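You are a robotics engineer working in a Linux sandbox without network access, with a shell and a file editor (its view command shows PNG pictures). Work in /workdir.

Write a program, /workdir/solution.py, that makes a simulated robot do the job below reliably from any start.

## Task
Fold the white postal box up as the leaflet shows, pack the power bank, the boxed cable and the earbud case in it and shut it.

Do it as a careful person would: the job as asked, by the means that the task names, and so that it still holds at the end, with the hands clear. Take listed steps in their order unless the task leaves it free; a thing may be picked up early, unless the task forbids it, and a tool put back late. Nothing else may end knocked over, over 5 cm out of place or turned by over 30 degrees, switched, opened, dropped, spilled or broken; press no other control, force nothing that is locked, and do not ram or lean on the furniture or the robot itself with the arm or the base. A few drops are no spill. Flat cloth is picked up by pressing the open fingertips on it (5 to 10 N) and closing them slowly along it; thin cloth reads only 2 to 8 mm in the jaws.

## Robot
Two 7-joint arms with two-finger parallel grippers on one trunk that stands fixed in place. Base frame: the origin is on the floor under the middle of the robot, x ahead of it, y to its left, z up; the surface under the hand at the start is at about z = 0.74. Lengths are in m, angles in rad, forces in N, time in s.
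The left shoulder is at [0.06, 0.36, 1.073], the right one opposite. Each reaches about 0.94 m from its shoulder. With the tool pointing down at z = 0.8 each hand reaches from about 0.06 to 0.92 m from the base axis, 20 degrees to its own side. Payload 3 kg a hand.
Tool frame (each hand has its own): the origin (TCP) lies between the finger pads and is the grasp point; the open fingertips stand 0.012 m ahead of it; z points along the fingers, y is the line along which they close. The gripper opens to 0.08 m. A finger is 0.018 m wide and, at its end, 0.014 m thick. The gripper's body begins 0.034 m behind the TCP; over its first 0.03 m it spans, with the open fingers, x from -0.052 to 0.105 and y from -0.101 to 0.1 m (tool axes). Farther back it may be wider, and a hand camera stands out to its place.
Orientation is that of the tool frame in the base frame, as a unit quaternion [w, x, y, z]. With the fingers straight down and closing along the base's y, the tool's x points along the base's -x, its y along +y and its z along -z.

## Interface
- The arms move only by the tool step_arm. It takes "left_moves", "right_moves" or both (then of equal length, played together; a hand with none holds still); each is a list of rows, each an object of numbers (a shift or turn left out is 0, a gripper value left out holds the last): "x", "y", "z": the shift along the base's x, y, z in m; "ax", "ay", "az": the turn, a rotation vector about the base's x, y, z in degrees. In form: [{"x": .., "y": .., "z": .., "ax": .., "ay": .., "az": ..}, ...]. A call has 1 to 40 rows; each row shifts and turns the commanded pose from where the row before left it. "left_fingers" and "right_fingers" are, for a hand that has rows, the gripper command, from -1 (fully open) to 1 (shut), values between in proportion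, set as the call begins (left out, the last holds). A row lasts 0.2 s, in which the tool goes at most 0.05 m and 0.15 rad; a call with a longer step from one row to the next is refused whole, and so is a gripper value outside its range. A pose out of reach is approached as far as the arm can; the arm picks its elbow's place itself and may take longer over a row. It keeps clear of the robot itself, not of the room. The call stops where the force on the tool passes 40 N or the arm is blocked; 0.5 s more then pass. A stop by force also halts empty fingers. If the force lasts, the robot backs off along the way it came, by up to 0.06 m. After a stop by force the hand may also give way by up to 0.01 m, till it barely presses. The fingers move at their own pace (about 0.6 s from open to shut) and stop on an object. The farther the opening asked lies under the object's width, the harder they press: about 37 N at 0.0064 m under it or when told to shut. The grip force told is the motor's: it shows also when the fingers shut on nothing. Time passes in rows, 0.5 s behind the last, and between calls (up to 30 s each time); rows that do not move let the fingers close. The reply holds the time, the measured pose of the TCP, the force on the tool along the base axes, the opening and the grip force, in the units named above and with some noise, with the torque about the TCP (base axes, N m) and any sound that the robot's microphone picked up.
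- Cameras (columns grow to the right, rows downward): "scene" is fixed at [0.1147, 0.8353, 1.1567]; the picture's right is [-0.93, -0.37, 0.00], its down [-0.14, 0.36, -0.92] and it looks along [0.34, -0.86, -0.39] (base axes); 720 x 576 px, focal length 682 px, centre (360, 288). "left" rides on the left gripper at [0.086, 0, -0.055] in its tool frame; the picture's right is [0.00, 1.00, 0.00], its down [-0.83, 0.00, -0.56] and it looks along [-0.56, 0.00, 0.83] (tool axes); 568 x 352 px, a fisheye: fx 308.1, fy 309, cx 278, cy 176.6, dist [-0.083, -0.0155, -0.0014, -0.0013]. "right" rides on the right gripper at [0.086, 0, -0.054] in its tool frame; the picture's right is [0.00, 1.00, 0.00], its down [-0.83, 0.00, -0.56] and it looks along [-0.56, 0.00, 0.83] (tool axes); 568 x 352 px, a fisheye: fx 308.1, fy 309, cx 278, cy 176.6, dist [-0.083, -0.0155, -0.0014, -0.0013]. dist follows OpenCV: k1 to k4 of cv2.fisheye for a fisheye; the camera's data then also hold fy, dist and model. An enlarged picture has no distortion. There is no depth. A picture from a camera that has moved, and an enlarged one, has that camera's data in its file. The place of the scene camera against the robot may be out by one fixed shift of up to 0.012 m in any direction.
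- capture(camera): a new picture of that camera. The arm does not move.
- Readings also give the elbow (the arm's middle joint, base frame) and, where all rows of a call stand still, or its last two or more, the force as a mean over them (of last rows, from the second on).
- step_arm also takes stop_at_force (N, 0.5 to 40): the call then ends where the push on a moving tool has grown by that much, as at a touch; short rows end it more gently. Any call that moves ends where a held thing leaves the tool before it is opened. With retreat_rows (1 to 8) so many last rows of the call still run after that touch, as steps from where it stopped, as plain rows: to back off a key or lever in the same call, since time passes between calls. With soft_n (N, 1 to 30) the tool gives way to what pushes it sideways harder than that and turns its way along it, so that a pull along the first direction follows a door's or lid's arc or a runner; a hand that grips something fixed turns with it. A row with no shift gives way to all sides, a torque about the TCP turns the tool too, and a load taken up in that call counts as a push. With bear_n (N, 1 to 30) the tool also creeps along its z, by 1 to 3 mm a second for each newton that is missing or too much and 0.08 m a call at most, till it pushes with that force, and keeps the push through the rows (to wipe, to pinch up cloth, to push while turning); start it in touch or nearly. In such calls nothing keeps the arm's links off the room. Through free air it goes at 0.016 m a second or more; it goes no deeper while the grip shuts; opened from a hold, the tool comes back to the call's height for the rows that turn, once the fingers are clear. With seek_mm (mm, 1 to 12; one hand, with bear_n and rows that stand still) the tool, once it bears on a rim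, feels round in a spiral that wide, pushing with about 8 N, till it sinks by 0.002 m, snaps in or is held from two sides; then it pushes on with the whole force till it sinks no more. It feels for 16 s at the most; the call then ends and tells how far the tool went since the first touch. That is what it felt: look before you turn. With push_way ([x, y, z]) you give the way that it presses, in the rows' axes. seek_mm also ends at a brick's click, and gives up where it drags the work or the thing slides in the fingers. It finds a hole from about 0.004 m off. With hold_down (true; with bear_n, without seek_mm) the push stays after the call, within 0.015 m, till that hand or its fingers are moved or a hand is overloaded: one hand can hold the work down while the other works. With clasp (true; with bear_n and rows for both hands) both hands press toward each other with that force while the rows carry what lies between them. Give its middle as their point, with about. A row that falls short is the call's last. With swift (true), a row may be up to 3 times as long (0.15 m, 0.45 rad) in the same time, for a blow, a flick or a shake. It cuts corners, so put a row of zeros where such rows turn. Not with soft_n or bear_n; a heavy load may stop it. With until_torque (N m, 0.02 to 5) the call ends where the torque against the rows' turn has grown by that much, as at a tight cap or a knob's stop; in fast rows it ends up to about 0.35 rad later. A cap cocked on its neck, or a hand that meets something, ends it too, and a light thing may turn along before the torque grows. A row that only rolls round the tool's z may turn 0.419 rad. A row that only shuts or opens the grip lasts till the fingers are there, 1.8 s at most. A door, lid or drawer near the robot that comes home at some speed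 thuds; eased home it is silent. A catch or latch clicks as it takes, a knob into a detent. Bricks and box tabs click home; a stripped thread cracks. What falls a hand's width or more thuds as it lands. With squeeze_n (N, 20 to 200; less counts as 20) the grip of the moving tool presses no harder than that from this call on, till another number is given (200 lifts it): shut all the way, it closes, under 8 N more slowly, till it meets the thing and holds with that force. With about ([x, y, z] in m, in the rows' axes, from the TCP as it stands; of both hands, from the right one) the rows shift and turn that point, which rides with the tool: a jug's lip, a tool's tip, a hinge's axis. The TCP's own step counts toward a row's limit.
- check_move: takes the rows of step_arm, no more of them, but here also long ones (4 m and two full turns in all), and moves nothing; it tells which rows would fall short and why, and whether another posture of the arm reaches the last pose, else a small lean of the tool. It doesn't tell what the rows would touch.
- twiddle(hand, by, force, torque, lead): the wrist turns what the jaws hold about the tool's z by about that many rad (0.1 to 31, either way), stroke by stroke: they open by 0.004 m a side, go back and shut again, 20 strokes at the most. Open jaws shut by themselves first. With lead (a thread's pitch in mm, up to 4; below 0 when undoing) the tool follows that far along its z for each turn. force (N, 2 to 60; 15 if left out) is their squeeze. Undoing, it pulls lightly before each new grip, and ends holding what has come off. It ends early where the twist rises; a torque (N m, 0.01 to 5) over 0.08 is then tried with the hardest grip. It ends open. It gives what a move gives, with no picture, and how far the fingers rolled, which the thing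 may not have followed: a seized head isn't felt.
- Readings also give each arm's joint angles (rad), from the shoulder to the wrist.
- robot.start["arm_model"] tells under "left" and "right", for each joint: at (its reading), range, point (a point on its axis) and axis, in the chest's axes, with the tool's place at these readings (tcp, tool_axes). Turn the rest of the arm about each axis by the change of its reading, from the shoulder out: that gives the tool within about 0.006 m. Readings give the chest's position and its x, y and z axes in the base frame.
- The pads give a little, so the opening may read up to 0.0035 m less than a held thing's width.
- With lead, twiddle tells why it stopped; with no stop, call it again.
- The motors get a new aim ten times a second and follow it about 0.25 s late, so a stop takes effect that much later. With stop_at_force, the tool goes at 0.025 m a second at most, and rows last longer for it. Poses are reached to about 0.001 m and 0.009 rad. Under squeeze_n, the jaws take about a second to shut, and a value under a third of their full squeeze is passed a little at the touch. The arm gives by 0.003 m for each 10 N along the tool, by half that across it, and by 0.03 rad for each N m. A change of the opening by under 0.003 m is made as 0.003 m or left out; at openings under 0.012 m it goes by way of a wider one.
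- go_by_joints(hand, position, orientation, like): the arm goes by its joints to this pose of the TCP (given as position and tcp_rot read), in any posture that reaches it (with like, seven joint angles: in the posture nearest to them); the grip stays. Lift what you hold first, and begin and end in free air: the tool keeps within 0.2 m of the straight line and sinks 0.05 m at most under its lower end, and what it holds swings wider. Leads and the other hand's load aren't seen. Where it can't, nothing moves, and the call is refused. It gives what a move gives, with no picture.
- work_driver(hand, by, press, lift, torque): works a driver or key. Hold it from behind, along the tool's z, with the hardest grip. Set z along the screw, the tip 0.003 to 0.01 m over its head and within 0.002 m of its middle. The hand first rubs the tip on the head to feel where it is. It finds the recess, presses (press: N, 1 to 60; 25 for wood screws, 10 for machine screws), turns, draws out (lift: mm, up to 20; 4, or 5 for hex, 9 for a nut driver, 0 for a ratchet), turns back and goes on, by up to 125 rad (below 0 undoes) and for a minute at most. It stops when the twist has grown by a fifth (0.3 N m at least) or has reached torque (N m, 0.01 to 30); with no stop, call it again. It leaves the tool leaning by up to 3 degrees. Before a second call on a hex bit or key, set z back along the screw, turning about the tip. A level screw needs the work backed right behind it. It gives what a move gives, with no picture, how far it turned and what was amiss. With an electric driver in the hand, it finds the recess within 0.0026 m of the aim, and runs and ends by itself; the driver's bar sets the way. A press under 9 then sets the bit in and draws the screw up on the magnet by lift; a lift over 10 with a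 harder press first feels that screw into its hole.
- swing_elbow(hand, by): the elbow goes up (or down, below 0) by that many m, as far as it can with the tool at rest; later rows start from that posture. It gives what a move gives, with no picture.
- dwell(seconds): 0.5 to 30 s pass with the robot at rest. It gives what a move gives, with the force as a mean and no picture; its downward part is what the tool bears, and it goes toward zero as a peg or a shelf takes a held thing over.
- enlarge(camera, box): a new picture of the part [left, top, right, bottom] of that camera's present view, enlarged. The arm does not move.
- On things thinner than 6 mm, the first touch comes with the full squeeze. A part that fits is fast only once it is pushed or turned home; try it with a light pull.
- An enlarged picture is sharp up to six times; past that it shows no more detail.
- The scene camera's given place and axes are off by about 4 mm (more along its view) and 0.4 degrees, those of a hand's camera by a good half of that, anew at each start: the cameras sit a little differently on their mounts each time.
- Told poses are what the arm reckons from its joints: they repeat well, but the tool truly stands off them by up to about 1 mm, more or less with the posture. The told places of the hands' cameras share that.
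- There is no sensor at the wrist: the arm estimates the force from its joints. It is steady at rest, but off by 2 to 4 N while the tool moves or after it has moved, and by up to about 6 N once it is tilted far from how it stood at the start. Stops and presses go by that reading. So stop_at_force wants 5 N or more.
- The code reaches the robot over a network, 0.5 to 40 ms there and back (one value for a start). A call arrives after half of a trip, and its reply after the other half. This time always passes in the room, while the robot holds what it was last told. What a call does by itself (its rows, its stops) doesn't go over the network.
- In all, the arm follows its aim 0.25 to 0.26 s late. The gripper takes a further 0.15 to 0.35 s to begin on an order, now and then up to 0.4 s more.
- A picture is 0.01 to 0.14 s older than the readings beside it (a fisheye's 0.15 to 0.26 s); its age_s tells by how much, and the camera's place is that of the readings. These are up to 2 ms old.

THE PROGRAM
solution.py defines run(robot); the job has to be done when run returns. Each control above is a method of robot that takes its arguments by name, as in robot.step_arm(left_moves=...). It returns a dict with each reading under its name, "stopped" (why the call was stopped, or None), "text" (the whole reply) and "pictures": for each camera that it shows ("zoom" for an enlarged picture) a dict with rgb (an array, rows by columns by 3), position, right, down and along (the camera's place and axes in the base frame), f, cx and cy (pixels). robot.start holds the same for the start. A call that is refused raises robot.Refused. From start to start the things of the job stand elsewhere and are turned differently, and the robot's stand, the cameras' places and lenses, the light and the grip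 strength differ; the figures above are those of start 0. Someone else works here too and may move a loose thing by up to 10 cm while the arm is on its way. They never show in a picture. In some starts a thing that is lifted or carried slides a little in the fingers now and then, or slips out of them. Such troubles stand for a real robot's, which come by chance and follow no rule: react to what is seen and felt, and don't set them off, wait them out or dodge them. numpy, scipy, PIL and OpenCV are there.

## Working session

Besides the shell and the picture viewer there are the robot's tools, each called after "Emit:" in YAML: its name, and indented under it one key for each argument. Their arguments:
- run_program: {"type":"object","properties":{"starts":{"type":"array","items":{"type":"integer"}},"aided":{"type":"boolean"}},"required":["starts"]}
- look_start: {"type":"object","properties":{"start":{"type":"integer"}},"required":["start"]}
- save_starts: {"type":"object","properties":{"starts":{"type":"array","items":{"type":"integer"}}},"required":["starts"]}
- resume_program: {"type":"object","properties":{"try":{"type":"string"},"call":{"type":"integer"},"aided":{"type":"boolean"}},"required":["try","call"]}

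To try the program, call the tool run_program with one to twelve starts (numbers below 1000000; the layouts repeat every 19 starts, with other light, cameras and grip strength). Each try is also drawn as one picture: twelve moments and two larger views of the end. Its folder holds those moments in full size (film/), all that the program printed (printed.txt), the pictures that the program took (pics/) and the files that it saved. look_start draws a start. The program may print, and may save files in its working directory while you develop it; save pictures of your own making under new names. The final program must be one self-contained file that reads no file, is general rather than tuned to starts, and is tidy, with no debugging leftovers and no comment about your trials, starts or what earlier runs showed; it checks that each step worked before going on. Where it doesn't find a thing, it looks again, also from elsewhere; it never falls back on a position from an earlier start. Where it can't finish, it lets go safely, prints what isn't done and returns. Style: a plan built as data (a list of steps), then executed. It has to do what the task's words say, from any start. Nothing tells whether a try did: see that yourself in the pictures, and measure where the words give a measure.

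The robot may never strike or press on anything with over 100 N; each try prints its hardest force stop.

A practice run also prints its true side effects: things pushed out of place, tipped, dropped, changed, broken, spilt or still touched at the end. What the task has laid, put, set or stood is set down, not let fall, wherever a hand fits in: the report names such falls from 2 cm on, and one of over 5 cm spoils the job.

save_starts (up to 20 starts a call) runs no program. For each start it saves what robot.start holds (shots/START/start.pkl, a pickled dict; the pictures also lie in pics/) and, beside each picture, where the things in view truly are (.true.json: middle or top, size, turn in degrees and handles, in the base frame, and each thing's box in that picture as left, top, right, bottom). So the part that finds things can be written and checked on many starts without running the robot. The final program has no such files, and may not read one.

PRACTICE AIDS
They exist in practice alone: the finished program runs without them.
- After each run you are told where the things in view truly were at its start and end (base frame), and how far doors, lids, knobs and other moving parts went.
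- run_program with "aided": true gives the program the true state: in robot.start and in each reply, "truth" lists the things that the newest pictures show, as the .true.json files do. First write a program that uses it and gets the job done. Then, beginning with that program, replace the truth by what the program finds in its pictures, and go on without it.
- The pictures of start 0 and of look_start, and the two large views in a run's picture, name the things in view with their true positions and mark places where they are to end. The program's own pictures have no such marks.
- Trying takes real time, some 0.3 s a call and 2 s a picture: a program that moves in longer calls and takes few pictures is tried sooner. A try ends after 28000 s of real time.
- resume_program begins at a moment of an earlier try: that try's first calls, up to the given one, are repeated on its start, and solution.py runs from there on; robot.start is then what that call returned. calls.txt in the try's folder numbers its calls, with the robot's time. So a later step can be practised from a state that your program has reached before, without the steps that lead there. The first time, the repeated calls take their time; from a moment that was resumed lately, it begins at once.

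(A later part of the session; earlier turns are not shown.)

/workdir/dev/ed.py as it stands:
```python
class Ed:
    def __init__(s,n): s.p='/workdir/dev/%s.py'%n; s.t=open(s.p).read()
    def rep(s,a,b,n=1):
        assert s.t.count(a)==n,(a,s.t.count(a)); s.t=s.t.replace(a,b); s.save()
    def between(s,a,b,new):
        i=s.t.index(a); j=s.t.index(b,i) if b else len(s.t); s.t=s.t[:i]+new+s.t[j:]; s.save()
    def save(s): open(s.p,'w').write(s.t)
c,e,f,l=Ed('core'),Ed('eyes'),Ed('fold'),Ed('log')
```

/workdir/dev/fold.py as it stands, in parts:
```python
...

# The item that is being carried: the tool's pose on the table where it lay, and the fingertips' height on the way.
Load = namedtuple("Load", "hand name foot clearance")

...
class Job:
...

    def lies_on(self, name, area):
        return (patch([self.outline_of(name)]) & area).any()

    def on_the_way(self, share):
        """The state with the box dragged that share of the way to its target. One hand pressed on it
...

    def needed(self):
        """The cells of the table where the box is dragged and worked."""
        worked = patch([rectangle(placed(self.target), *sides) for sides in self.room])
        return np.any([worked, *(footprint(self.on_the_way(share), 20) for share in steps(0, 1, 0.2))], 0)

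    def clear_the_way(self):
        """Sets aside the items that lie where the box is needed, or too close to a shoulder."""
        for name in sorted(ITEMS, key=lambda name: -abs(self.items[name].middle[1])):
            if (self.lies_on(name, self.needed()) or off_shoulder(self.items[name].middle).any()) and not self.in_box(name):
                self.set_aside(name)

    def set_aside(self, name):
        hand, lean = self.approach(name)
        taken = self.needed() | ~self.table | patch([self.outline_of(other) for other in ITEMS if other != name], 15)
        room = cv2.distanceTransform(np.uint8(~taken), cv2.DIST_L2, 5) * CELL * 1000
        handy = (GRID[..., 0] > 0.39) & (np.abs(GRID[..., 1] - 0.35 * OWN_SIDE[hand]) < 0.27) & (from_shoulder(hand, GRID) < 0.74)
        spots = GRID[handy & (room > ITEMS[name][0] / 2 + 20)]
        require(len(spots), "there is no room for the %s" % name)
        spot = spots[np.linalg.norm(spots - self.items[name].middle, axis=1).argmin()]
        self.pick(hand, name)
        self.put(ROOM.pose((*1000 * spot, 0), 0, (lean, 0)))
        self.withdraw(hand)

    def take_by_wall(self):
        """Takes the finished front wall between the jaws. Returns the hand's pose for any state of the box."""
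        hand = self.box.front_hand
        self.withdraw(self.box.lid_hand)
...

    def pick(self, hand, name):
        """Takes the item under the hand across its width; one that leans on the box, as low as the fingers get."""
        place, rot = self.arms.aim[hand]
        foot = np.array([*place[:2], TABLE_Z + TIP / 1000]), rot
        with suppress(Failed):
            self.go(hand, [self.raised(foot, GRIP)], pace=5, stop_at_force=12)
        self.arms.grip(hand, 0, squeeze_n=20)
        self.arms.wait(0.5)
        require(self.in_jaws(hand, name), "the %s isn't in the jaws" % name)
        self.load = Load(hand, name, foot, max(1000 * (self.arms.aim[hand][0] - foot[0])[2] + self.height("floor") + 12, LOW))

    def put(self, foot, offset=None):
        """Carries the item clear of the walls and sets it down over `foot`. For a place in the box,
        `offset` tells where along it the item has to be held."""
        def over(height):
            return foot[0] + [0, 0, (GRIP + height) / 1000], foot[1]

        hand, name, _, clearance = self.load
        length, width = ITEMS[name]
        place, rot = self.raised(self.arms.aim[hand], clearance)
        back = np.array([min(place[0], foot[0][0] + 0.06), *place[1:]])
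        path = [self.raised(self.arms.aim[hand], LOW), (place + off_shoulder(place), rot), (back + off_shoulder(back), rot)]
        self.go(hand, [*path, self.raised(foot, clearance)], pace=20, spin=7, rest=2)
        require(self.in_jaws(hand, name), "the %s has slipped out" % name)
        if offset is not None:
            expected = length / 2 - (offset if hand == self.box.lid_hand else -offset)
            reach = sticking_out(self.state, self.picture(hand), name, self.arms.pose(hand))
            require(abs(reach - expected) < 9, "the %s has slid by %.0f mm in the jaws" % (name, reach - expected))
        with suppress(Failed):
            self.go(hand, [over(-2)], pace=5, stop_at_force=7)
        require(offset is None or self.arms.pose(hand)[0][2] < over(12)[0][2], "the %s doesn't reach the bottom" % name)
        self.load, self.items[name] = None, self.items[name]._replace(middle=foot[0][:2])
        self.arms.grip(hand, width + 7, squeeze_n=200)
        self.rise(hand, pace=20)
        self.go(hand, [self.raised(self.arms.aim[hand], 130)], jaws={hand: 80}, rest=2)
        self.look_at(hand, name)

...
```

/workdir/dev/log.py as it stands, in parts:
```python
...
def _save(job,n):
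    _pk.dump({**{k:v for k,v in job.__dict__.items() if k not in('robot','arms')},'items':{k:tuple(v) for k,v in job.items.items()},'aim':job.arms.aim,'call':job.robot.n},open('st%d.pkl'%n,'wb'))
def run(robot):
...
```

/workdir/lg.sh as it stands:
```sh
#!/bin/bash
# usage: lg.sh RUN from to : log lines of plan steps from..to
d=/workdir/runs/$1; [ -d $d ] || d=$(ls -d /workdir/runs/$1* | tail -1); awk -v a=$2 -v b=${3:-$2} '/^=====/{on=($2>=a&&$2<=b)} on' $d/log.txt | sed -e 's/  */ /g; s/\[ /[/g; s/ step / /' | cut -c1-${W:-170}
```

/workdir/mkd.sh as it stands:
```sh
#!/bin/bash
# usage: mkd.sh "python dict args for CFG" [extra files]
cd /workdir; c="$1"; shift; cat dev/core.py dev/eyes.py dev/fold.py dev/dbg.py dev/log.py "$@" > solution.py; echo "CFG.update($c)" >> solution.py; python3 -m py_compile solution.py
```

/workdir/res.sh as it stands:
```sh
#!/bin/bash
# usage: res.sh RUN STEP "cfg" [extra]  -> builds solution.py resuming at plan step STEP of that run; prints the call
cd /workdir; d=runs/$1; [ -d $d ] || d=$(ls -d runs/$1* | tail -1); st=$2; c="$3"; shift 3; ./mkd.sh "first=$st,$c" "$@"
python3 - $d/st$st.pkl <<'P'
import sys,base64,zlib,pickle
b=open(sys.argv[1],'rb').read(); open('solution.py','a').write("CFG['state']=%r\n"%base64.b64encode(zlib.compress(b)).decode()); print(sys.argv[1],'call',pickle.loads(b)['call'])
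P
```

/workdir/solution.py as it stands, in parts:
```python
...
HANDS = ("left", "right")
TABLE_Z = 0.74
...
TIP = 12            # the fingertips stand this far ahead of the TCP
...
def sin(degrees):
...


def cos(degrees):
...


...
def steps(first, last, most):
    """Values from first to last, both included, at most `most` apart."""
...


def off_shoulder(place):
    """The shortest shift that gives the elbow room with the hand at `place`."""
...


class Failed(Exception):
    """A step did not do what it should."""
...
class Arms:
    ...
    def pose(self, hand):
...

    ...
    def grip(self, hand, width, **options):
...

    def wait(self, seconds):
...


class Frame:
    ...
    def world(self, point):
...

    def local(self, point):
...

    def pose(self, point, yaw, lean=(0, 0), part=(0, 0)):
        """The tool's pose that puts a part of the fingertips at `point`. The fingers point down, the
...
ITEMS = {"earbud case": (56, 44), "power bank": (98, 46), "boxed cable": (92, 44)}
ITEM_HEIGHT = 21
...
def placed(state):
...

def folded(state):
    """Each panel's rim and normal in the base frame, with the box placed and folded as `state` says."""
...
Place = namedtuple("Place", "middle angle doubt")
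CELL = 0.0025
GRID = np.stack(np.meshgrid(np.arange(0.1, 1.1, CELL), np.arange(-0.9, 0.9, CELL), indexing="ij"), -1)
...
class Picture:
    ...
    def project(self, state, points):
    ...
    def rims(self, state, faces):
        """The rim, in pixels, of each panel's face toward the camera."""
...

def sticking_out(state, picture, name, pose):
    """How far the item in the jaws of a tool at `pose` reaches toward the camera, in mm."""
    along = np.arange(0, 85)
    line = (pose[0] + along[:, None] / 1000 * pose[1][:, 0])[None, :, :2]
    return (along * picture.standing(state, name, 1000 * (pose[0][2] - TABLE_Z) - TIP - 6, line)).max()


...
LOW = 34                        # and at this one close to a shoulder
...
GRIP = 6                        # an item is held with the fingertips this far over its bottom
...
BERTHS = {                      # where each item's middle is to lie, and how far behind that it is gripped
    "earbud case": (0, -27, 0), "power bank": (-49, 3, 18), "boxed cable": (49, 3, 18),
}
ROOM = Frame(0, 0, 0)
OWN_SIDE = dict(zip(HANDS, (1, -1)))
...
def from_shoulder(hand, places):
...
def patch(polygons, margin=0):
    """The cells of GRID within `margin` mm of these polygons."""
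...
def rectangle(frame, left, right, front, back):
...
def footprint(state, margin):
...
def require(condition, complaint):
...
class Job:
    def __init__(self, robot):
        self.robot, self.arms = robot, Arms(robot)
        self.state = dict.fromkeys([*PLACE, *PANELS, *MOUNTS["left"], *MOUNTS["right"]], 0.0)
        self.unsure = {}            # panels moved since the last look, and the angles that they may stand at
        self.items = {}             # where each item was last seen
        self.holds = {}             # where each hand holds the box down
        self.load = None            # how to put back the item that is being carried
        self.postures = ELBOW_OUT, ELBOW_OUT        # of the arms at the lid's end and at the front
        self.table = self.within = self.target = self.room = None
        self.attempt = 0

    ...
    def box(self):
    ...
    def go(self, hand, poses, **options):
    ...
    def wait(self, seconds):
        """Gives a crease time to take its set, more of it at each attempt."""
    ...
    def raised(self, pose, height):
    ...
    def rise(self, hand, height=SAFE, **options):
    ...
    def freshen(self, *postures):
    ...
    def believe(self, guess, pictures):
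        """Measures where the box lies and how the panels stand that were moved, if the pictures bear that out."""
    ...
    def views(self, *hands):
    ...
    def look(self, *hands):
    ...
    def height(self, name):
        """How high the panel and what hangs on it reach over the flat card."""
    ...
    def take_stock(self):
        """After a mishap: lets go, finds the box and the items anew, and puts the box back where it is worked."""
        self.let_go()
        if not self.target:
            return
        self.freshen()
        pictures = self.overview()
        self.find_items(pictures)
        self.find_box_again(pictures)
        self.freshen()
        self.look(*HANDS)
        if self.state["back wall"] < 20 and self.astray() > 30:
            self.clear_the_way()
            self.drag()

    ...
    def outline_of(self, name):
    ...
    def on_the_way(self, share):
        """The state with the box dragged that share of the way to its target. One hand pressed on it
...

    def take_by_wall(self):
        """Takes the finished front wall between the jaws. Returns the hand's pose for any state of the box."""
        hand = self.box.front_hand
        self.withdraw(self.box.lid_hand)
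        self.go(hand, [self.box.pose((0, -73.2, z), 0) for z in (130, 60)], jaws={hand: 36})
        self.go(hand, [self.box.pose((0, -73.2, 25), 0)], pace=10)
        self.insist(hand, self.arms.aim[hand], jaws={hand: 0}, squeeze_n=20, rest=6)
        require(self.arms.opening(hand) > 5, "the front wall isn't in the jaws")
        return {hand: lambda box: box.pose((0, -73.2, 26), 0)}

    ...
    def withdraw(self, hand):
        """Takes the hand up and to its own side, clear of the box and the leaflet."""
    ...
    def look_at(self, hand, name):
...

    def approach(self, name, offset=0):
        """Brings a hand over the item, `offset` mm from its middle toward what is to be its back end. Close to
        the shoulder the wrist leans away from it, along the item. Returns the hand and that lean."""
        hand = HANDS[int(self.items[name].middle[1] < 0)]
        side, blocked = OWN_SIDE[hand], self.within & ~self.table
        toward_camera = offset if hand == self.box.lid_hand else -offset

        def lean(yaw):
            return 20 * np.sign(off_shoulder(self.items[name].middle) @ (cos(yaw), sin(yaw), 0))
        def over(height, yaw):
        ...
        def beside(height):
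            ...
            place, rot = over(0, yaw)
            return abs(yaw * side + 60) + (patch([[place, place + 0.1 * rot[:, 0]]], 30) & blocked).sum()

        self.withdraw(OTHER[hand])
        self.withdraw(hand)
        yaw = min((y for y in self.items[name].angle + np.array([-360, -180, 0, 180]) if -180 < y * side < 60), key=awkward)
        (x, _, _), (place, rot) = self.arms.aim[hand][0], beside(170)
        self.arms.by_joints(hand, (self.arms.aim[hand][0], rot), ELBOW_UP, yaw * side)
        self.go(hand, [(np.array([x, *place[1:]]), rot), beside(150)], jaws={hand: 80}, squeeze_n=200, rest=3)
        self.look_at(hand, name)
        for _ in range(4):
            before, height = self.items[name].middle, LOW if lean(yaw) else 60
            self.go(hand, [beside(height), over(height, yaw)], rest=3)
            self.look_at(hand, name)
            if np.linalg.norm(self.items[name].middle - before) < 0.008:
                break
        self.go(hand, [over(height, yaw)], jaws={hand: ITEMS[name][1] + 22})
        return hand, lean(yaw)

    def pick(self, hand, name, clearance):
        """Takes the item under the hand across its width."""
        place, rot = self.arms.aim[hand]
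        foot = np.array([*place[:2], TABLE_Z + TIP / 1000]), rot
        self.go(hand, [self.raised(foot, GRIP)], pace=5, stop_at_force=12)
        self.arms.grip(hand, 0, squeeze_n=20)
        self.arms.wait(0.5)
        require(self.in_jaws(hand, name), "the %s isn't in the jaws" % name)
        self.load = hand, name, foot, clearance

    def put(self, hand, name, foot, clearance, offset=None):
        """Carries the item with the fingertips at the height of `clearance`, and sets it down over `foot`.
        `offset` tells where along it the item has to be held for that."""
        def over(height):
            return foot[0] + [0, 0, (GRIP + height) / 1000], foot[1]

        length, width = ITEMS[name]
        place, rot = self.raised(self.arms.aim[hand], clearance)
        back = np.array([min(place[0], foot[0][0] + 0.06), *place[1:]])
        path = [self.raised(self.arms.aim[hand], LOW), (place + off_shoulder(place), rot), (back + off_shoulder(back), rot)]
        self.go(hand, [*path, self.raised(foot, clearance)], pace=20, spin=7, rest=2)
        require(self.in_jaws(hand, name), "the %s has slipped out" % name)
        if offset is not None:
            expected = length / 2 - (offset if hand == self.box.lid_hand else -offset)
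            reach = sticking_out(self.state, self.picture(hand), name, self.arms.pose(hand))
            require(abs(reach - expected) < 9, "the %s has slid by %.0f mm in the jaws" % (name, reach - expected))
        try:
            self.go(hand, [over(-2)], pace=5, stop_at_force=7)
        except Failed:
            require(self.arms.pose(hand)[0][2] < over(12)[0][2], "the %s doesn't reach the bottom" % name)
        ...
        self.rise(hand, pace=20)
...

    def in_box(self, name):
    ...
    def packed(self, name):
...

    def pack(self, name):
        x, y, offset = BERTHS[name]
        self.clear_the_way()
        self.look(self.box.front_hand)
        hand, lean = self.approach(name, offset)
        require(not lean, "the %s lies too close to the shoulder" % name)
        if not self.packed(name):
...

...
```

```bash
cd /workdir && python3 - <<'E'
exec(open('/workdir/dev/ed.py').read())
f.rep('''# The item that is being carried: the tool's pose on the table where it lay, and the fingertips' height on the way.
Load = namedtuple("Load", "hand name foot clearance")''','''# The item that is being carried: the tool's pose on the table where it lay, and how far over that it is held.
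Load = namedtuple("Load", "hand name foot held")''')
f.rep('''Load(hand, name, foot, max(1000 * (self.arms.aim[hand][0] - foot[0])[2] + self.height("floor") + 12, LOW))''','''Load(hand, name, foot, 1000 * (self.arms.aim[hand][0] - foot[0])[2])''')
f.rep('''            return foot[0] + [0, 0, (GRIP + height) / 1000], foot[1]

        hand, name, _, clearance = self.load
        length, width = ITEMS[name]
''','''            return foot[0] + [0, 0, height / 1000], foot[1]

        hand, name, _, held = self.load
        (length, width), clearance = ITEMS[name], max(held + self.height("floor") + 12, LOW)
''')
f.rep('''[over(-2)], pace=5''','''[over(GRIP - 2)], pace=5''')
f.rep('''require(offset is None or self.arms.pose(hand)[0][2] < over(12)[0][2], ''','''require(self.arms.pose(hand)[0][2] < over(held + 12)[0][2], ''')
E
cat > dev/x15.py <<'E'

def _truth(job,name):
    for c in ('scene','left','right'):
        for t in job.robot.capture(camera=c).get('truth',[]):
            if t['name']==name: return '%s yaw %.0f tilt %.0f'%(job.box.local(t['centre']),(t['yaw']-job.state['yaw'])%180,t['tilt'])
def pack(self,name):
    self.box0=self.box
    _pack(self,name)
_pack=Job.pack
def shut(job):
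    for name,x,y,yaw in CFG['drops']:
        log('===== 33 drop',name,x,y,yaw); job.attempt=0
        if job.in_box(name): job.set_aside(name)
        off=BERTHS[name][2]; hand,_=job.approach(name,off); job.pick(hand,name)
        yaw+=90 if hand==job.box.front_hand else -90
        job.go(hand,[job.raised(job.arms.aim[hand],65),job.box.pose((x,y+off,65),yaw)],pace=25,rest=2)
        job.arms.grip(hand,60,squeeze_n=200); job.load=None; job.arms.wait(1); job.rise(hand,130)
        a=_truth(job,name); first=[1]
        def again(job,name):
            if first: first.pop(); raise Failed('')
            _pack(job,name)
        ok=carry_out(job,again,[name]); _pr('DROP',name,x,y,yaw,a,'->',ok,job.attempt,_truth(job,name))
        if not ok: break
Job.shut=shut
_co=carry_out
def carry_out(job,move,arguments):
    if move is shut: shut(job); return True
    return _co(job,move,arguments)
E
./res.sh 150_start68 29 "last=99,drops=[('boxed cable',40,-70,0),('boxed cable',20,-105,10),('power bank',-30,200,20),('power bank',-50,75,0),('earbud case',0,-75,30)]" dev/x15.py; sed -i 's/^CFG.update(first=29/CFG.update(first=32/' solution.py; tail -2 solution.py | cut -c1-200; cat dev/room.err | cut -c1-150 | tail -5
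```

```text
runs/150_start68/st29.pkl call 493
CFG.update(first=32,last=99,drops=[('boxed cable',40,-70,0),('boxed cable',20,-105,10),('power bank',-30,200,20),('power bank',-50,75,0),('earbud case',0,-75,30)])
CFG['state']='eJzt3W+MpfVZh/EZ9g8LLFVRUdNoVq12bSyILVpRPNhVlzBZikRoaKTt2d1ZzpTZmXH2rMtWaTGVpaTHSMsDpDXB1BL7ptBGY0tSZRZrtbZLgi8UtbDVlEaaBmhNKjHYrPMX98+wsMv9e677ec71eVGY2bNnzvO9r+Ftb1l712DdyKKbq82DdXv63f
```

Emit:
resume_program:
  try: "150_start68"
  call: 493
  aided: true

```text
start 68: the program ran to its end; ended at 1034 s after 159 calls; force stops 0; side effects: none; picture: runs/153_start68/film.png
truly, at the start (base frame, m): white postal box middle [0.482, -0.078, 0.741], turned 15.0 degrees; power bank middle [0.629, 0.319, 0.75], turned 156.0 degrees; white postal box inside top [0.482, -0.076, 0.743], turned 15.0 degrees; boxed cable middle [0.615, -0.472, 0.75], turned 83.0 degrees; earbud case middle [0.481, -0.329, 0.75], turned 66.0 degrees; white postal box left front ear middle [0.39, -0.209, 0.741], turned to -0.0 degrees (shut 90.0, open 0.0); white postal box inner wall middle [0.522, -0.223, 0.741], turned to 0.0 degrees (shut 90.0, open 0.0); white postal box wall top middle [0.516, -0.199, 0.741], turned to -0.0 degrees (shut 90.0, open 0.0); white postal box front wall middle [0.509, -0.174, 0.741], turned to -0.0 degrees (shut 90.0, open 0.0); white postal box left side middle [0.363, -0.111, 0.741], turned to 0.0 degrees (shut 90.0, open 0.0); white postal box right lid wing middle [0.54, 0.141, 0.741], turned to 0.0 degrees (shut 90.0, open 0.0); white postal box right back ear middle [0.576, 0.05, 0.741], turned to 0.0 degrees (shut 90.0, open 0.0); white postal box right side middle [0.602, -0.045, 0.741], turned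 to 0.0 degrees (shut 90.0, open 0.0); white postal box lid middle [0.431, 0.108, 0.741], turned to 0.0 degrees (shut 90.0, open 0.0); white postal box back wall middle [0.456, 0.018, 0.741], turned to -0.0 degrees (shut 90.0, open 0.0); white postal box right front ear middle [0.629, -0.143, 0.741], turned to -0.0 degrees (shut 90.0, open 0.0)
truly, at the end (base frame, m): white postal box middle [0.48, -0.061, 0.741], turned 0.0 degrees; power bank middle [0.63, 0.385, 0.75], turned 179.0 degrees; white postal box inside top [0.48, -0.06, 0.743], turned 0.0 degrees; boxed cable middle [0.517, -0.118, 0.787], turned 90.0 degrees; earbud case middle [0.483, -0.425, 0.75], turned 0.0 degrees; white postal box wall top middle [0.479, -0.135, 0.787], turned to 80.4 degrees (shut 90.0, open 0.0); white postal box inner wall middle [0.479, -0.131, 0.766], turned to 98.6 degrees (shut 90.0, open 0.0); white postal box front wall middle [0.479, -0.138, 0.764], turned to 89.5 degrees (shut 90.0, open 0.0); white postal box right side middle [0.58, -0.062, 0.764], turned to 91.6 degrees (shut 90.0, open 0.0); white postal box right back ear middle [0.555, 0.012, 0.763], turned to 88.3 degrees (shut 90.0, open 0.0); white postal box lid flap middle [0.481, 0.211, 0.758], turned to 64.5 degrees (shut 90.0, open 0.0); white postal box left side middle [0.379, -0.061, 0.764], turned to 91.6 degrees (shut 90.0, open 0.0); white postal box left back ear middle [0.404, 0.011, 0.763], turned to 91.8 degrees (shut 90.0, open 0.0); white postal box back wall middle [0.48, 0.038, 0.741], turned to -0.0 degrees (shut 90.0, open 0.0); white postal box lid middle [0.48, 0.132, 0.742], turned to 0.0 degrees (shut 90.0, open 0.0); white postal box left lid wing middle [0.385, 0.135, 0.759],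 turned to 93.8 degrees (shut 90.0, open 0.0)
truly, parts that move: white postal box left front ear turns from 90 (shut) to 0 (open) degrees: -0 at the start, -61.9 to 153.2 on the way, 89.6 at the end; white postal box inner wall turns from 90 (shut) to 0 (open) degrees: 0 at the start, 0 to 109.1 on the way, 98.6 at the end; white postal box wall top turns from 90 (shut) to 0 (open) degrees: -0 at the start, -0 to 97 on the way, 80.4 at the end; white postal box front wall turns from 90 (shut) to 0 (open) degrees: -0 at the start, -0 to 91.5 on the way, 89.5 at the end; white postal box left side turns from 90 (shut) to 0 (open) degrees: 0 at the start, 0 to 155.4 on the way, 91.6 at the end; white postal box right lid wing turns from 90 (shut) to 0 (open) degrees: 0 at the start, 0 to 158.6 on the way, 94.5 at the end; white postal box right back ear turns from 90 (shut) to 0 (open) degrees: 0 at the start, -63.1 to 151 on the way, 88.3 at the end; white postal box right side turns from 90 (shut) to 0 (open) degrees: 0 at the start, 0 to 155.8 on the way, 91.6 at the end
[32] 
[32] the boxed cable isn't where it was expected
[32] the boxed cable isn't where it was expected
[32] REFUSED go_by_joints it found no way there; nothing moved
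[32] the boxed cable isn't where it was expected
[32] the boxed cable isn't where it was expected
[32] the boxed cable isn't where it was expected
DROP boxed cable 40 -70 90 [ 40.1 -58.5  47. ] yaw 90 tilt 57 -> False 5 [ 36.4 -57.6  47. ] yaw 90 tilt 57

[32] END call 651 t=1034
```

```bash
cd /workdir && W=120 ./lg.sh 153 33 | grep -v AGREE | sed -n 18,60p; ls runs/153_start68/pics | grep png | sed -n 1,24p | tr '\n' ' '
```

```text
510 t844 *L [1.6 392.5 189.5] F[-1 2 -2] o80 e58 j1.3 e28 j0.6
511 t844 *L [1.5 433.2 189.8] F[-1 1 -1] o80 e60 j1.3 e28 j0.6
512 t845 *W [40. -52.1 130.1] F[-1 1 -2] o67 e60 j1.3 e28 j0.6
513 t846 *W [40.5 -91.9 130.6] F[-1 2 -2] o67 e60 j1.3 e30 j0.6
514 t847 *L [2. 331.9 170.4] F[-2 3 0] o80 e56 j1.3 e30 j0.6
515 t848 go_b *L [2.9 330.1 169.3] F[-2 2 0] o80 e61 j1.2 e30 j0.6
516 t849 *W [3.7 -134.9 170. ] F[-2 1 -2] o80 e61 j1.2 e33 j0.6
517 t853 go_b *W [3.8 -135.7 170. ] F[-1 1 -2] o80 e61 j1.2 e49 j0.8
518 t854 *L [2.6 329.7 350. ] F[-2 1 1] o80 *W [3.3 -135.9 349.7] F[-1 1 -1] o80 e60 j1.5 e53 j1.3
519 t857 *L [-7.9 308.7 389.3] F[-1 2 -1] o80 *W [-7. -191. 389.9] F[-2 2 -2] o80 e53 j1.4 e50 j1.3
522 t859 *L [-68.3 308.9 389.6] F[-1 3 0] o80 *W [-67. -191.2 389.9] F[0 0 -2] o80 e52 j1.7 e48 j1.7
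 ITEM earbud case [4.4 4.2] -22 doubt 7.7
 ITEM earbud case [1.6 2.8] 0 doubt 2.0
 ITEM earbud case [3.5 5.9] 0 doubt 6.4
 ITEM earbud case [-1.3 2.2] 0 doubt 3.8
 ITEM power bank [-2.3 -1.3] 1 doubt 2.8
 ITEM power bank [-5.1 -1.3] 1 doubt 12.8
 ITEM power bank [-2.9 1.7] 1 doubt 3.4
 ITEM power bank [-2.6 -0.5] -0 doubt 13.4
 ITEM boxed cable [11.2 1.5] 74 doubt 15.5
 ITEM boxed cable [13. 2.4] 76 doubt 11.5
 LOOK (524, 'right') [0.8 0.9 0.3] | x 0.4804 y -0.0605 yaw 0.07
526 t864 *L [-5.8 329.8 170.2] F[-1 3 0] o80 d[-1.3 -0.7 -0.7] e46 j1.2 e48 j1.7
527 t866 go_b *L [0.8 330.5 169.5] F[-3 3 1] o80 e61 j1.2 e48 j1.7
528 t868 *W [-5.8 -134.9 170.4] F[0 0 -2] o80 e61 j1.2 e25 j1.2
529 t870 go_b *W [-0.5 -134.4 170. ] F[-2 1 -2] o80 e61 j1.2 e49 j0.8
 LOOK (531, 'right') [0.8 1. 0.2] | x 0.4804 y -0.0604 yaw 0.04
533 t872 *L [-0.8 390.6 169.4] F[0 1 -1] o80 e63 j1.2 e49 j0.8
534 t873 *W [-0.7 -269.7 170.3] F[-1 0 -2] o80 e63 j1.2 e55 j0.9
535 t877 go_b *W [-0.2 -269.5 169.8] F[0 1 -2] o80 e63 j1.2 e35 j0.6
536 t880 *W [49.6 -55.1 150. ] F[-2 0 -2] o80 e63 j1.2 e31 j0.6
 PRINT the boxed cable isn't where it was expected
538 t880 *L [-0.6 390.3 169.4] F[-1 1 2] o80 e63 j1.2 e31 j0.6
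539 t881 *L [-0.7 430.1 169.7] F[-3 -1 0] o80 e64 j1.2 e31 j0.6
540 t882 *W [49.2 -55.6 150.1] F[-2 0 -2] o80 e64 j1.2 e30 j0.6
541 t883 *W [48.9 -96. 150. ] F[-2 1 -2] o80 e64 j1.2 e32 j0.6
542 t884 *L [0.2 330.8 170.6] F[-2 3 2] o80 e61 j1.2 e32 j0.6
543 t884 go_b *L [0. 330.4 169.7] F[-2 3 2] o80 e61 j1.2 e32 j0.6
544 t885 *W [-1.2 -133.7 169.5] F[-1 1 -2] o80 e61 j1.2 e33 j0.6
545 t888 go_b *W [0.3 -135. 169.8] F[-2 1 -3] o80 e61 j1.2 e49 j0.8
546 t890 *L [0.1 330.6 350.1] F[-1 1 1] o80 *W [-0.3 -134.7 349.9] F[-2 -1 -2] o80 e60 j1.5 e53 j1.3
547 t893 *L [-10.4 360.4 389.5] F[-2 1 -1] o80 *W [-11. -238.8 389.4] F[-2 1 -1] o80 e55 j1.4 e52 j1.4
550 t895 *L [-70.3 360.2 389.4] F[-1 2 -1] o80 *W [-71.1 -239.6 389.4] F[0 1 -1] o80 e54 j1.7 e50 j1.7
545_scene.png 550_right.png 552_right.png 561_scene.png 572_left.png 573_right.png 575_left.png 576_right.png 577_scene.png 582_left.png 583_right.png 584_scene.png 589_right.png 600_left.png 601_right.png 603_left.png 604_right.png 605_scene.png 610_left.png 611_right.png 612_scene.png 617_right.png 630_left.png 631_right.png 
```

```bash
cd /workdir && python3 - <<'E'
import cv2,numpy as np
d='runs/153_start68/pics/'
ims=[cv2.imread(d+n+'.png') for n in ('573_right','583_right','589_right')]
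s=cv2.imread(d+'584_scene.png'); s=cv2.resize(s[180:480,120:604],(568,352))
cv2.imwrite('pics/t.png',np.vstack([np.hstack(ims[:2]),np.hstack([ims[2],s])]))
E
```

```text
(no output)
```

View /workdir/pics/t.png

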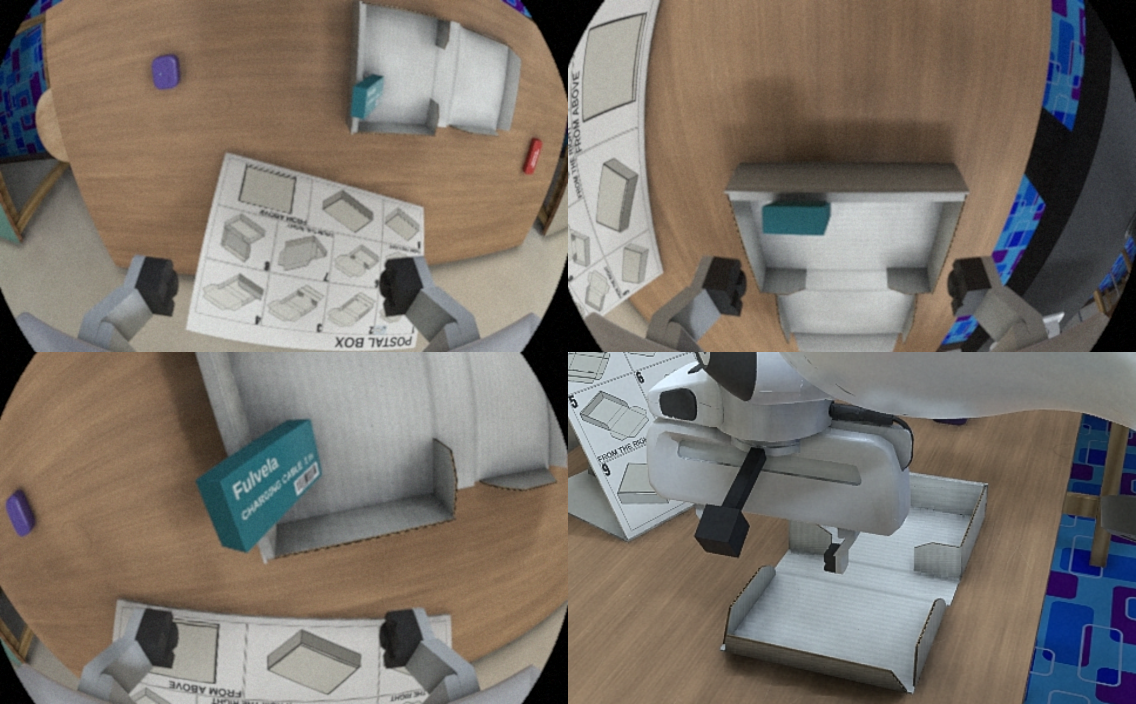

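```bash
cd /workdir && python3 - <<'E'
exec(open('/workdir/dev/ed.py').read())
e.rep('''def sticking_out(''','''def find_fallen(state, pictures, name):
    """For an item that has fallen on the box and may lie any way up, the block that fits its silhouettes best:
    its middle and its half length, width and thickness as vectors. None if it doesn't show there."""
    def halves(pose):
        return (Rotation.from_rotvec(pose[3:]).as_matrix() * (*ITEMS[name], ITEM_HEIGHT)).T / 2000

    def misfit(pose):
        corners = pose[:3] + list(product((-1, 1), repeat=3)) @ halves(pose)
        off = np.concatenate([(picture.project(state, corners) @ ways).max(0) - reach for picture, reach in reaches.items()])
        return np.where(off > 0, 0.4 * off, off)        # the walls may hide a part of it

    ways, reaches = np.array([cos(range(0, 360, 30)), sin(range(0, 360, 30))]), {}
    for picture in pictures:
        labels = cv2.connectedComponents(np.uint8(picture.shows[name]))[1]
        hull = cv2.convexHull(np.int32(np.concatenate(picture.rims(state, folded(state)))))
        counts = np.bincount((labels * cv2.fillConvexPoly(np.zeros_like(labels), hull, 1)).ravel(), minlength=2)[1:]
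        if counts.max() > 30:
            reaches[picture] = (np.argwhere(labels == 1 + counts.argmax())[:, ::-1] @ ways).max(0)
    if len(reaches) < 3:
        return None
    fits = (least_squares(misfit, [*placed(state).world((0, 0, 30)), *guess], x_scale=[0.03] * 3 + [1] * 3, loss="soft_l1", max_nfev=40)
            for guess in Rotation.from_euler("xyz", list(product((0, 70), (-40, 40), (0, 45, 90, 135))), degrees=True).as_rotvec())
    pose = min(fits, key=lambda fit: fit.cost).x
    return pose[:3], halves(pose)


def sticking_out(''')
f.between('''    def needed(self):''','''    def take_by_wall(self):''','''    def needed(self):
        """The cells of the table where the box is dragged and worked."""
        worked = patch([rectangle(placed(self.target), *sides) for sides in self.room])
        return np.any([worked, *(footprint(self.on_the_way(share), 20) for share in steps(0, 1, 0.2))], 0)

    def clear_the_way(self):
        """Sets aside the items that lie where the box is needed, or too close to a shoulder."""
        needed = self.needed()
        for name in sorted(ITEMS, key=lambda name: -abs(self.items[name].middle[1])):
            in_the_way = (patch([self.outline_of(name)]) & needed).any() or off_shoulder(self.items[name].middle).any()
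            if in_the_way and not self.in_box(name):
                self.set_aside(name, *self.approach(name))

    def set_aside(self, name, hand, lean, grip=GRIP):
        """Takes the item under the hand to the nearest free spot, and sets it down with the wrist leaning by `lean`."""
        taken = self.needed() | ~self.table | patch([self.outline_of(other) for other in ITEMS if other != name], 15)
        room = cv2.distanceTransform(np.uint8(~taken), cv2.DIST_L2, 5) * CELL * 1000
        handy = (GRID[..., 0] > 0.39) & (np.abs(GRID[..., 1] - 0.35 * OWN_SIDE[hand]) < 0.27) & (from_shoulder(hand, GRID) < 0.74)
        spots = GRID[handy & (room > ITEMS[name][0] / 2 + 20)]
        require(len(spots), "there is no room for the %s" % name)
        spot = spots[np.linalg.norm(spots - self.items[name].middle, axis=1).argmin()]
        self.pick(hand, name, grip)
        self.put(ROOM.pose((*1000 * spot, 0), 0, (lean, 0)))
        self.withdraw(hand)

''')
f.rep('''    def lies_on(self, name, area):
        return (patch([self.outline_of(name)]) & area).any()

''','')
f.rep('''    def approach(self, name, offset=0):''','''    def approach(self, name, offset=0, looks=5):''')
f.between('''        self.go(hand, [(np.array([x, *place[1:]]), rot), beside(150)]''','''        self.go(hand, [over(height, yaw)], jaws''','''        height = 150
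        self.go(hand, [(np.array([x, *place[1:]]), rot), beside(height)], jaws={hand: 80}, squeeze_n=200, rest=3)
        for number in range(looks):
            before = self.items[name].middle
            self.look_at(hand, name)
            if number and np.linalg.norm(self.items[name].middle - before) < 0.008:
                break
            height = LOW if lean(yaw) else 60
            self.go(hand, [beside(height), over(height, yaw)], rest=3)
''')
f.rep('''    def pick(self, hand, name):''','''    def pick(self, hand, name, grip=GRIP):''')
f.rep('''[self.raised(foot, GRIP)], pace=5, stop_at_force=12''','''[self.raised(foot, grip)], pace=5, stop_at_force=12''')
f.rep('''    def pack(self, name):
        x, y, offset = BERTHS[name]
        self.clear_the_way()
        if self.in_box(name) and not self.packed(name):
            self.set_aside(name)
''','''    def retrieve(self, name):
        """Looks whether the item has fallen on the box. If it doesn't lie flat there, it is taken near
        its upper end and set on the table, leaning so that it comes to lie."""
        fallen = find_fallen(self.state, self.stock_pictures, name)
        if fallen:
            middle, (along, across, _) = fallen
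            top = 1000 * (middle[2] + np.abs(fallen[1][:, 2]).sum() - TABLE_Z)
            grip, along = max(top - 38, GRIP), np.copysign(1, along[2]) * along / np.linalg.norm(along)
            place = middle + along * along[2] * (TABLE_Z + (grip + TIP) / 1000 - middle[2]) / (along[2] ** 2 + 0.1)
            self.items[name] = Place(place[:2], np.degrees(np.arctan2(across[0], -across[1])) % 180, 0)
            if top > 1.7 * ITEM_HEIGHT:
                hand, _ = self.approach(name, looks=0)
                self.set_aside(name, hand, -20 * np.sign(along @ self.arms.aim[hand][1][:, 0]), grip)

    def pack(self, name):
        x, y, offset = BERTHS[name]
        if self.attempt:
            self.retrieve(name)
        self.clear_the_way()
''')
f.rep('''        self.freshen()
        self.look(*HANDS)
        if self.state["back wall"] < 20''','''        self.freshen()
        self.stock_pictures = pictures + self.views(*HANDS)
        self.believe(self.state, self.stock_pictures[-2:])
        if self.state["back wall"] < 20''')
f.rep('''        self.load = None
        self.postures''','''        self.stock_pictures = []    # those taken after the last mishap
        self.load = None
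        self.postures''')
l.rep("if k not in('robot','arms')}","if k not in('robot','arms','stock_pictures')}")
E
python3 - <<'E'
s=open('/workdir/dev/x15.py').read()
s=s.replace("if job.in_box(name): job.set_aside(name)","if job.in_box(name): job.set_aside(name,*job.approach(name))")
s+='''
_ff=find_fallen
def find_fallen(state,pictures,name):
    import time; t=time.time(); r=_ff(state,pictures,name)
    if r: _pr('  FALLEN',placed(state).local(r[0]),'along',1000*r[1][0]@placed(state).axes,'across',1000*r[1][1]@placed(state).axes,'%.0fs'%(time.time()-t))
    return r
'''
open('/workdir/dev/x15.py','w').write(s)
E
./res.sh 150_start68 29 "last=99,drops=[('boxed cable',40,-70,0),('boxed cable',20,-105,10),('power bank',-30,200,20),('power bank',-50,75,0),('earbud case',0,-75,30)]" dev/x15.py; sed -i 's/^CFG.update(first=29/CFG.update(first=32/' solution.py;  cut -c1-150 dev/room.err | awk '!/ok/ || /c[0-9][0-9][0-9]/ || / s[1-9]/' | tail -20; wc -l dev/room.err
```

```text
runs/150_start68/st29.pkl call 493
(5, 0, True, 'ok', ['0.43,-0.00 c125 s0', '0.42,-0.00 c6 s0', '0.43,-0.00 c51 s0'], 2) 23
(19, 0, False, 'ok', ['0.43,0.00 c125 s0', '0.42,0.00 c6 s0', '0.43,0.00 c51 s0'], 2) 22
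(20, 0, True, 'ok', ['0.43,-0.00 c125 s0', '0.42,-0.00 c6 s0', '0.43,-0.00 c51 s0'], 2) 23
(23, 0, False, 'ok', ['0.43,0.00 c125 s0', '0.42,0.00 c6 s0', '0.43,0.00 c51 s0'], 2) 23
(26, 0, True, 'ok', ['0.43,-0.00 c125 s0', '0.42,-0.00 c6 s0', '0.43,-0.00 c51 s0'], 2) 23
(37, 3, False, 'ok', ['0.66,-0.09 c107 s0', '0.62,-0.16 c0 s0', '0.66,-0.10 c0 s0'], 2) 23
42 dev/room.err
```

Emit:
resume_program:
  try: "150_start68"
  call: 493
  aided: true

```text
start 68: the program ran to its end; ended at 1523 s after 456 calls; force stops 0; side effects: post cable is still touched; post bank is still touched; picture: runs/154_start68/film.png
truly, at the start (base frame, m): white postal box middle [0.482, -0.078, 0.741], turned 15.0 degrees; power bank middle [0.629, 0.319, 0.75], turned 156.0 degrees; white postal box inside top [0.482, -0.076, 0.743], turned 15.0 degrees; boxed cable middle [0.615, -0.472, 0.75], turned 83.0 degrees; earbud case middle [0.481, -0.329, 0.75], turned 66.0 degrees; white postal box left front ear middle [0.39, -0.209, 0.741], turned to -0.0 degrees (shut 90.0, open 0.0); white postal box inner wall middle [0.522, -0.223, 0.741], turned to 0.0 degrees (shut 90.0, open 0.0); white postal box wall top middle [0.516, -0.199, 0.741], turned to -0.0 degrees (shut 90.0, open 0.0); white postal box front wall middle [0.509, -0.174, 0.741], turned to -0.0 degrees (shut 90.0, open 0.0); white postal box left side middle [0.363, -0.111, 0.741], turned to 0.0 degrees (shut 90.0, open 0.0); white postal box right lid wing middle [0.54, 0.141, 0.741], turned to 0.0 degrees (shut 90.0, open 0.0); white postal box right back ear middle [0.576, 0.05, 0.741], turned to 0.0 degrees (shut 90.0, open 0.0); white postal box right side middle [0.602, -0.045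, 0.741], turned to 0.0 degrees (shut 90.0, open 0.0); white postal box lid middle [0.431, 0.108, 0.741], turned to 0.0 degrees (shut 90.0, open 0.0); white postal box back wall middle [0.456, 0.018, 0.741], turned to -0.0 degrees (shut 90.0, open 0.0); white postal box right front ear middle [0.629, -0.143, 0.741], turned to -0.0 degrees (shut 90.0, open 0.0)
truly, at the end (base frame, m): white postal box middle [0.477, -0.063, 0.741], turned 1.0 degrees; power bank middle [0.477, 0.007, 0.766], turned 23.0 degrees; white postal box inside top [0.477, -0.062, 0.743], turned 1.0 degrees; boxed cable middle [0.521, -0.042, 0.753], turned 93.0 degrees; earbud case middle [0.483, -0.425, 0.75], turned 0.0 degrees; white postal box back wall middle [0.475, 0.036, 0.741], turned to 0.0 degrees (shut 90.0, open 0.0); white postal box right back ear middle [0.551, 0.012, 0.763], turned to 88.3 degrees (shut 90.0, open 0.0); white postal box left back ear middle [0.399, 0.007, 0.764], turned to 91.8 degrees (shut 90.0, open 0.0); white postal box right side middle [0.578, -0.061, 0.764], turned to 91.2 degrees (shut 90.0, open 0.0); white postal box lid middle [0.473, 0.13, 0.742], turned to -0.0 degrees (shut 90.0, open 0.0); white postal box left side middle [0.375, -0.066, 0.764], turned to 88.9 degrees (shut 90.0, open 0.0); white postal box inner wall middle [0.479, -0.133, 0.765], turned to 96.2 degrees (shut 90.0, open 0.0); white postal box wall top middle [0.479, -0.137, 0.787], turned to 82.8 degrees (shut 90.0, open 0.0); white postal box front wall middle [0.479, -0.14, 0.764], turned to 89.4 degrees (shut 90.0, open 0.0); white postal box right lid wing middle [0.568, 0.135, 0.759], turned to 94.4 degrees (shut 90.0, open 0.0); white postal box left lid wing middle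 [0.377, 0.131, 0.759], turned to 93.7 degrees (shut 90.0, open 0.0)
truly, parts that move: white postal box left front ear turns from 90 (shut) to 0 (open) degrees: -0 at the start, -0 to 89.6 on the way, 89.6 at the end; white postal box inner wall turns from 90 (shut) to 0 (open) degrees: 0 at the start, 0 to 98.6 on the way, 96.2 at the end; white postal box wall top turns from 90 (shut) to 0 (open) degrees: -0 at the start, -0 to 82.8 on the way, 82.8 at the end; white postal box front wall turns from 90 (shut) to 0 (open) degrees: -0 at the start, -0 to 89.5 on the way, 89.4 at the end; white postal box left side turns from 90 (shut) to 0 (open) degrees: 0 at the start, 0 to 91.6 on the way, 88.9 at the end; white postal box right lid wing turns from 90 (shut) to 0 (open) degrees: 0 at the start, 0 to 94.5 on the way, 94.4 at the end; white postal box right back ear turns from 90 (shut) to 0 (open) degrees: 0 at the start, 0 to 88.3 on the way, 88.3 at the end; white postal box right side turns from 90 (shut) to 0 (open) degrees: 0 at the start, 0 to 91.6 on the way, 91.2 at the end
[32] 
  FALLEN [ 34.5 -55.   40.6] along [  1.8  27.  -37.2] across [-22.    0.2  -0.9] 1s
DROP boxed cable 40 -70 90 [ 37.1 -56.5  45. ] yaw 90 tilt 52 -> True 1 [50.9  3.8 13. ] yaw 91 tilt 0
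[32] 
  FALLEN [  17.4 -106.7   31. ] along [  4.3 -33.  -31.8] across [21.9  1.4  1.5] 1s
DROP boxed cable 20 -105 100 [  27.  -110.2   36. ] yaw 96 tilt 37 -> True 1 [50.1  5.5 13. ] yaw 90 tilt 0
[32] 
  FALLEN [-23.2 198.4  13.7] along [ 16.4 -45.7  -6.7] across [ 16.7   8.  -13.7] 1s
DROP power bank -30 200 -70 [-23.9 198.7  13. ] yaw 109 tilt 0 -> True 1 [-52.8  -1.1  13. ] yaw 90 tilt 0
[32] 
  FALLEN [-5.6 74.3 26.9] along [  3.3  47.4 -12. ] across [-3.2  5.8 22. ] 1s
[32] the power bank isn't in the jaws
  FALLEN [-5.  73.9 27.3] along [  4.7  47.4 -11.5] across [-2.2  5.6 22.2] 2s
[32] the power bank isn't in the jaws
  FALLEN [-5.4 78.6 26.3] along [  5.   47.5 -10.9] across [-3.6  5.4 22. ] 2s
[32] the power bank isn't in the jaws
  FALLEN [ 5.5 73.3 25.1] along [37.6 31.4  0.5] across [-2.1  2.1 22.8] 2s
[32] the power bank isn't in the jaws
  FALLEN [ 6.4 72.  25.9] along [33.1 36.  -3.2] across [-1.2  3.1 22.8] 1s
[32] the power bank isn't in the jaws
DROP power bank -50 75 90 [-18.6  72.3  26. ] yaw 87 tilt 90 -> False 5 [ 2.  70.1 26. ] yaw 22 tilt 90

[32] END call 949 t=1523
```

```bash
cd /workdir && ls dev | head -100 && wc -l dev/core.py dev/eyes.py dev/fold.py dev/solution_u1.py && cat mk.sh && cat dev/room.out | tail -5; ps aux | grep roomtest | head
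```

```text
core.py
core_old.py
core_v10.py
core_v11.py
core_v12.py
core_v7.py
core_v8.py
core_v9.py
dbg.py
e1.py
e10.py
e11.py
e12.py
e13.py
e14.py
e15.py
e16.py
e17.py
e18.py
e19.py
e2.py
e20.py
e21.py
e22.py
e23.py
e24.py
e25.py
e3.py
e4.py
e5.py
e6.py
e7.py
e8.py
e9.py
ears.py
ed.py
emu.py
eyes.py
eyes_new.py
eyes_v11.py
eyes_v12.py
eyes_v13.py
eyes_v15.py
eyes_v3.py
eyes_v4.py
eyes_v7.py
eyes_v8.py
eyes_v9.py
fold.py
fold_old.py
fold_onehand.py
fold_v10.py
fold_v11.py
fold_v12.py
fold_v13.py
fold_v14.py
fold_v15.py
fold_v2.py
fold_v3.py
fold_v4.py
fold_v5.py
fold_v6.py
fold_v7.py
fold_v8.py
fold_v9.py
front.py
front2.py
g1.py
g2.py
inside.py
itemtest.py
k1.py
kin.py
kin2.py
lay.py
lib0.py
log.py
log_v12.py
masks.pkl
masks.py
mont.py
o1.py
o2.py
pinch.py
piv.py
post.py
redo.py
redo2.py
redo3.py
room.err
room.out
roomtest.py
s1.py
show.py
solution_u1.py
strokes.py
t2.py
t3.py
t4.py
t5.py
   162 dev/core.py
   312 dev/eyes.py
   987 dev/fold.py
  1406 dev/solution_u1.py
  2867 total
#!/bin/bash
cd /workdir; cat "$@" > solution.py; python3 -m py_compile solution.py
66 of 66 moves [ 0 10 38 18]
agent    21499  0.0  0.0   4320  2636 ?        S    00:00   0:00 grep roomtest
```

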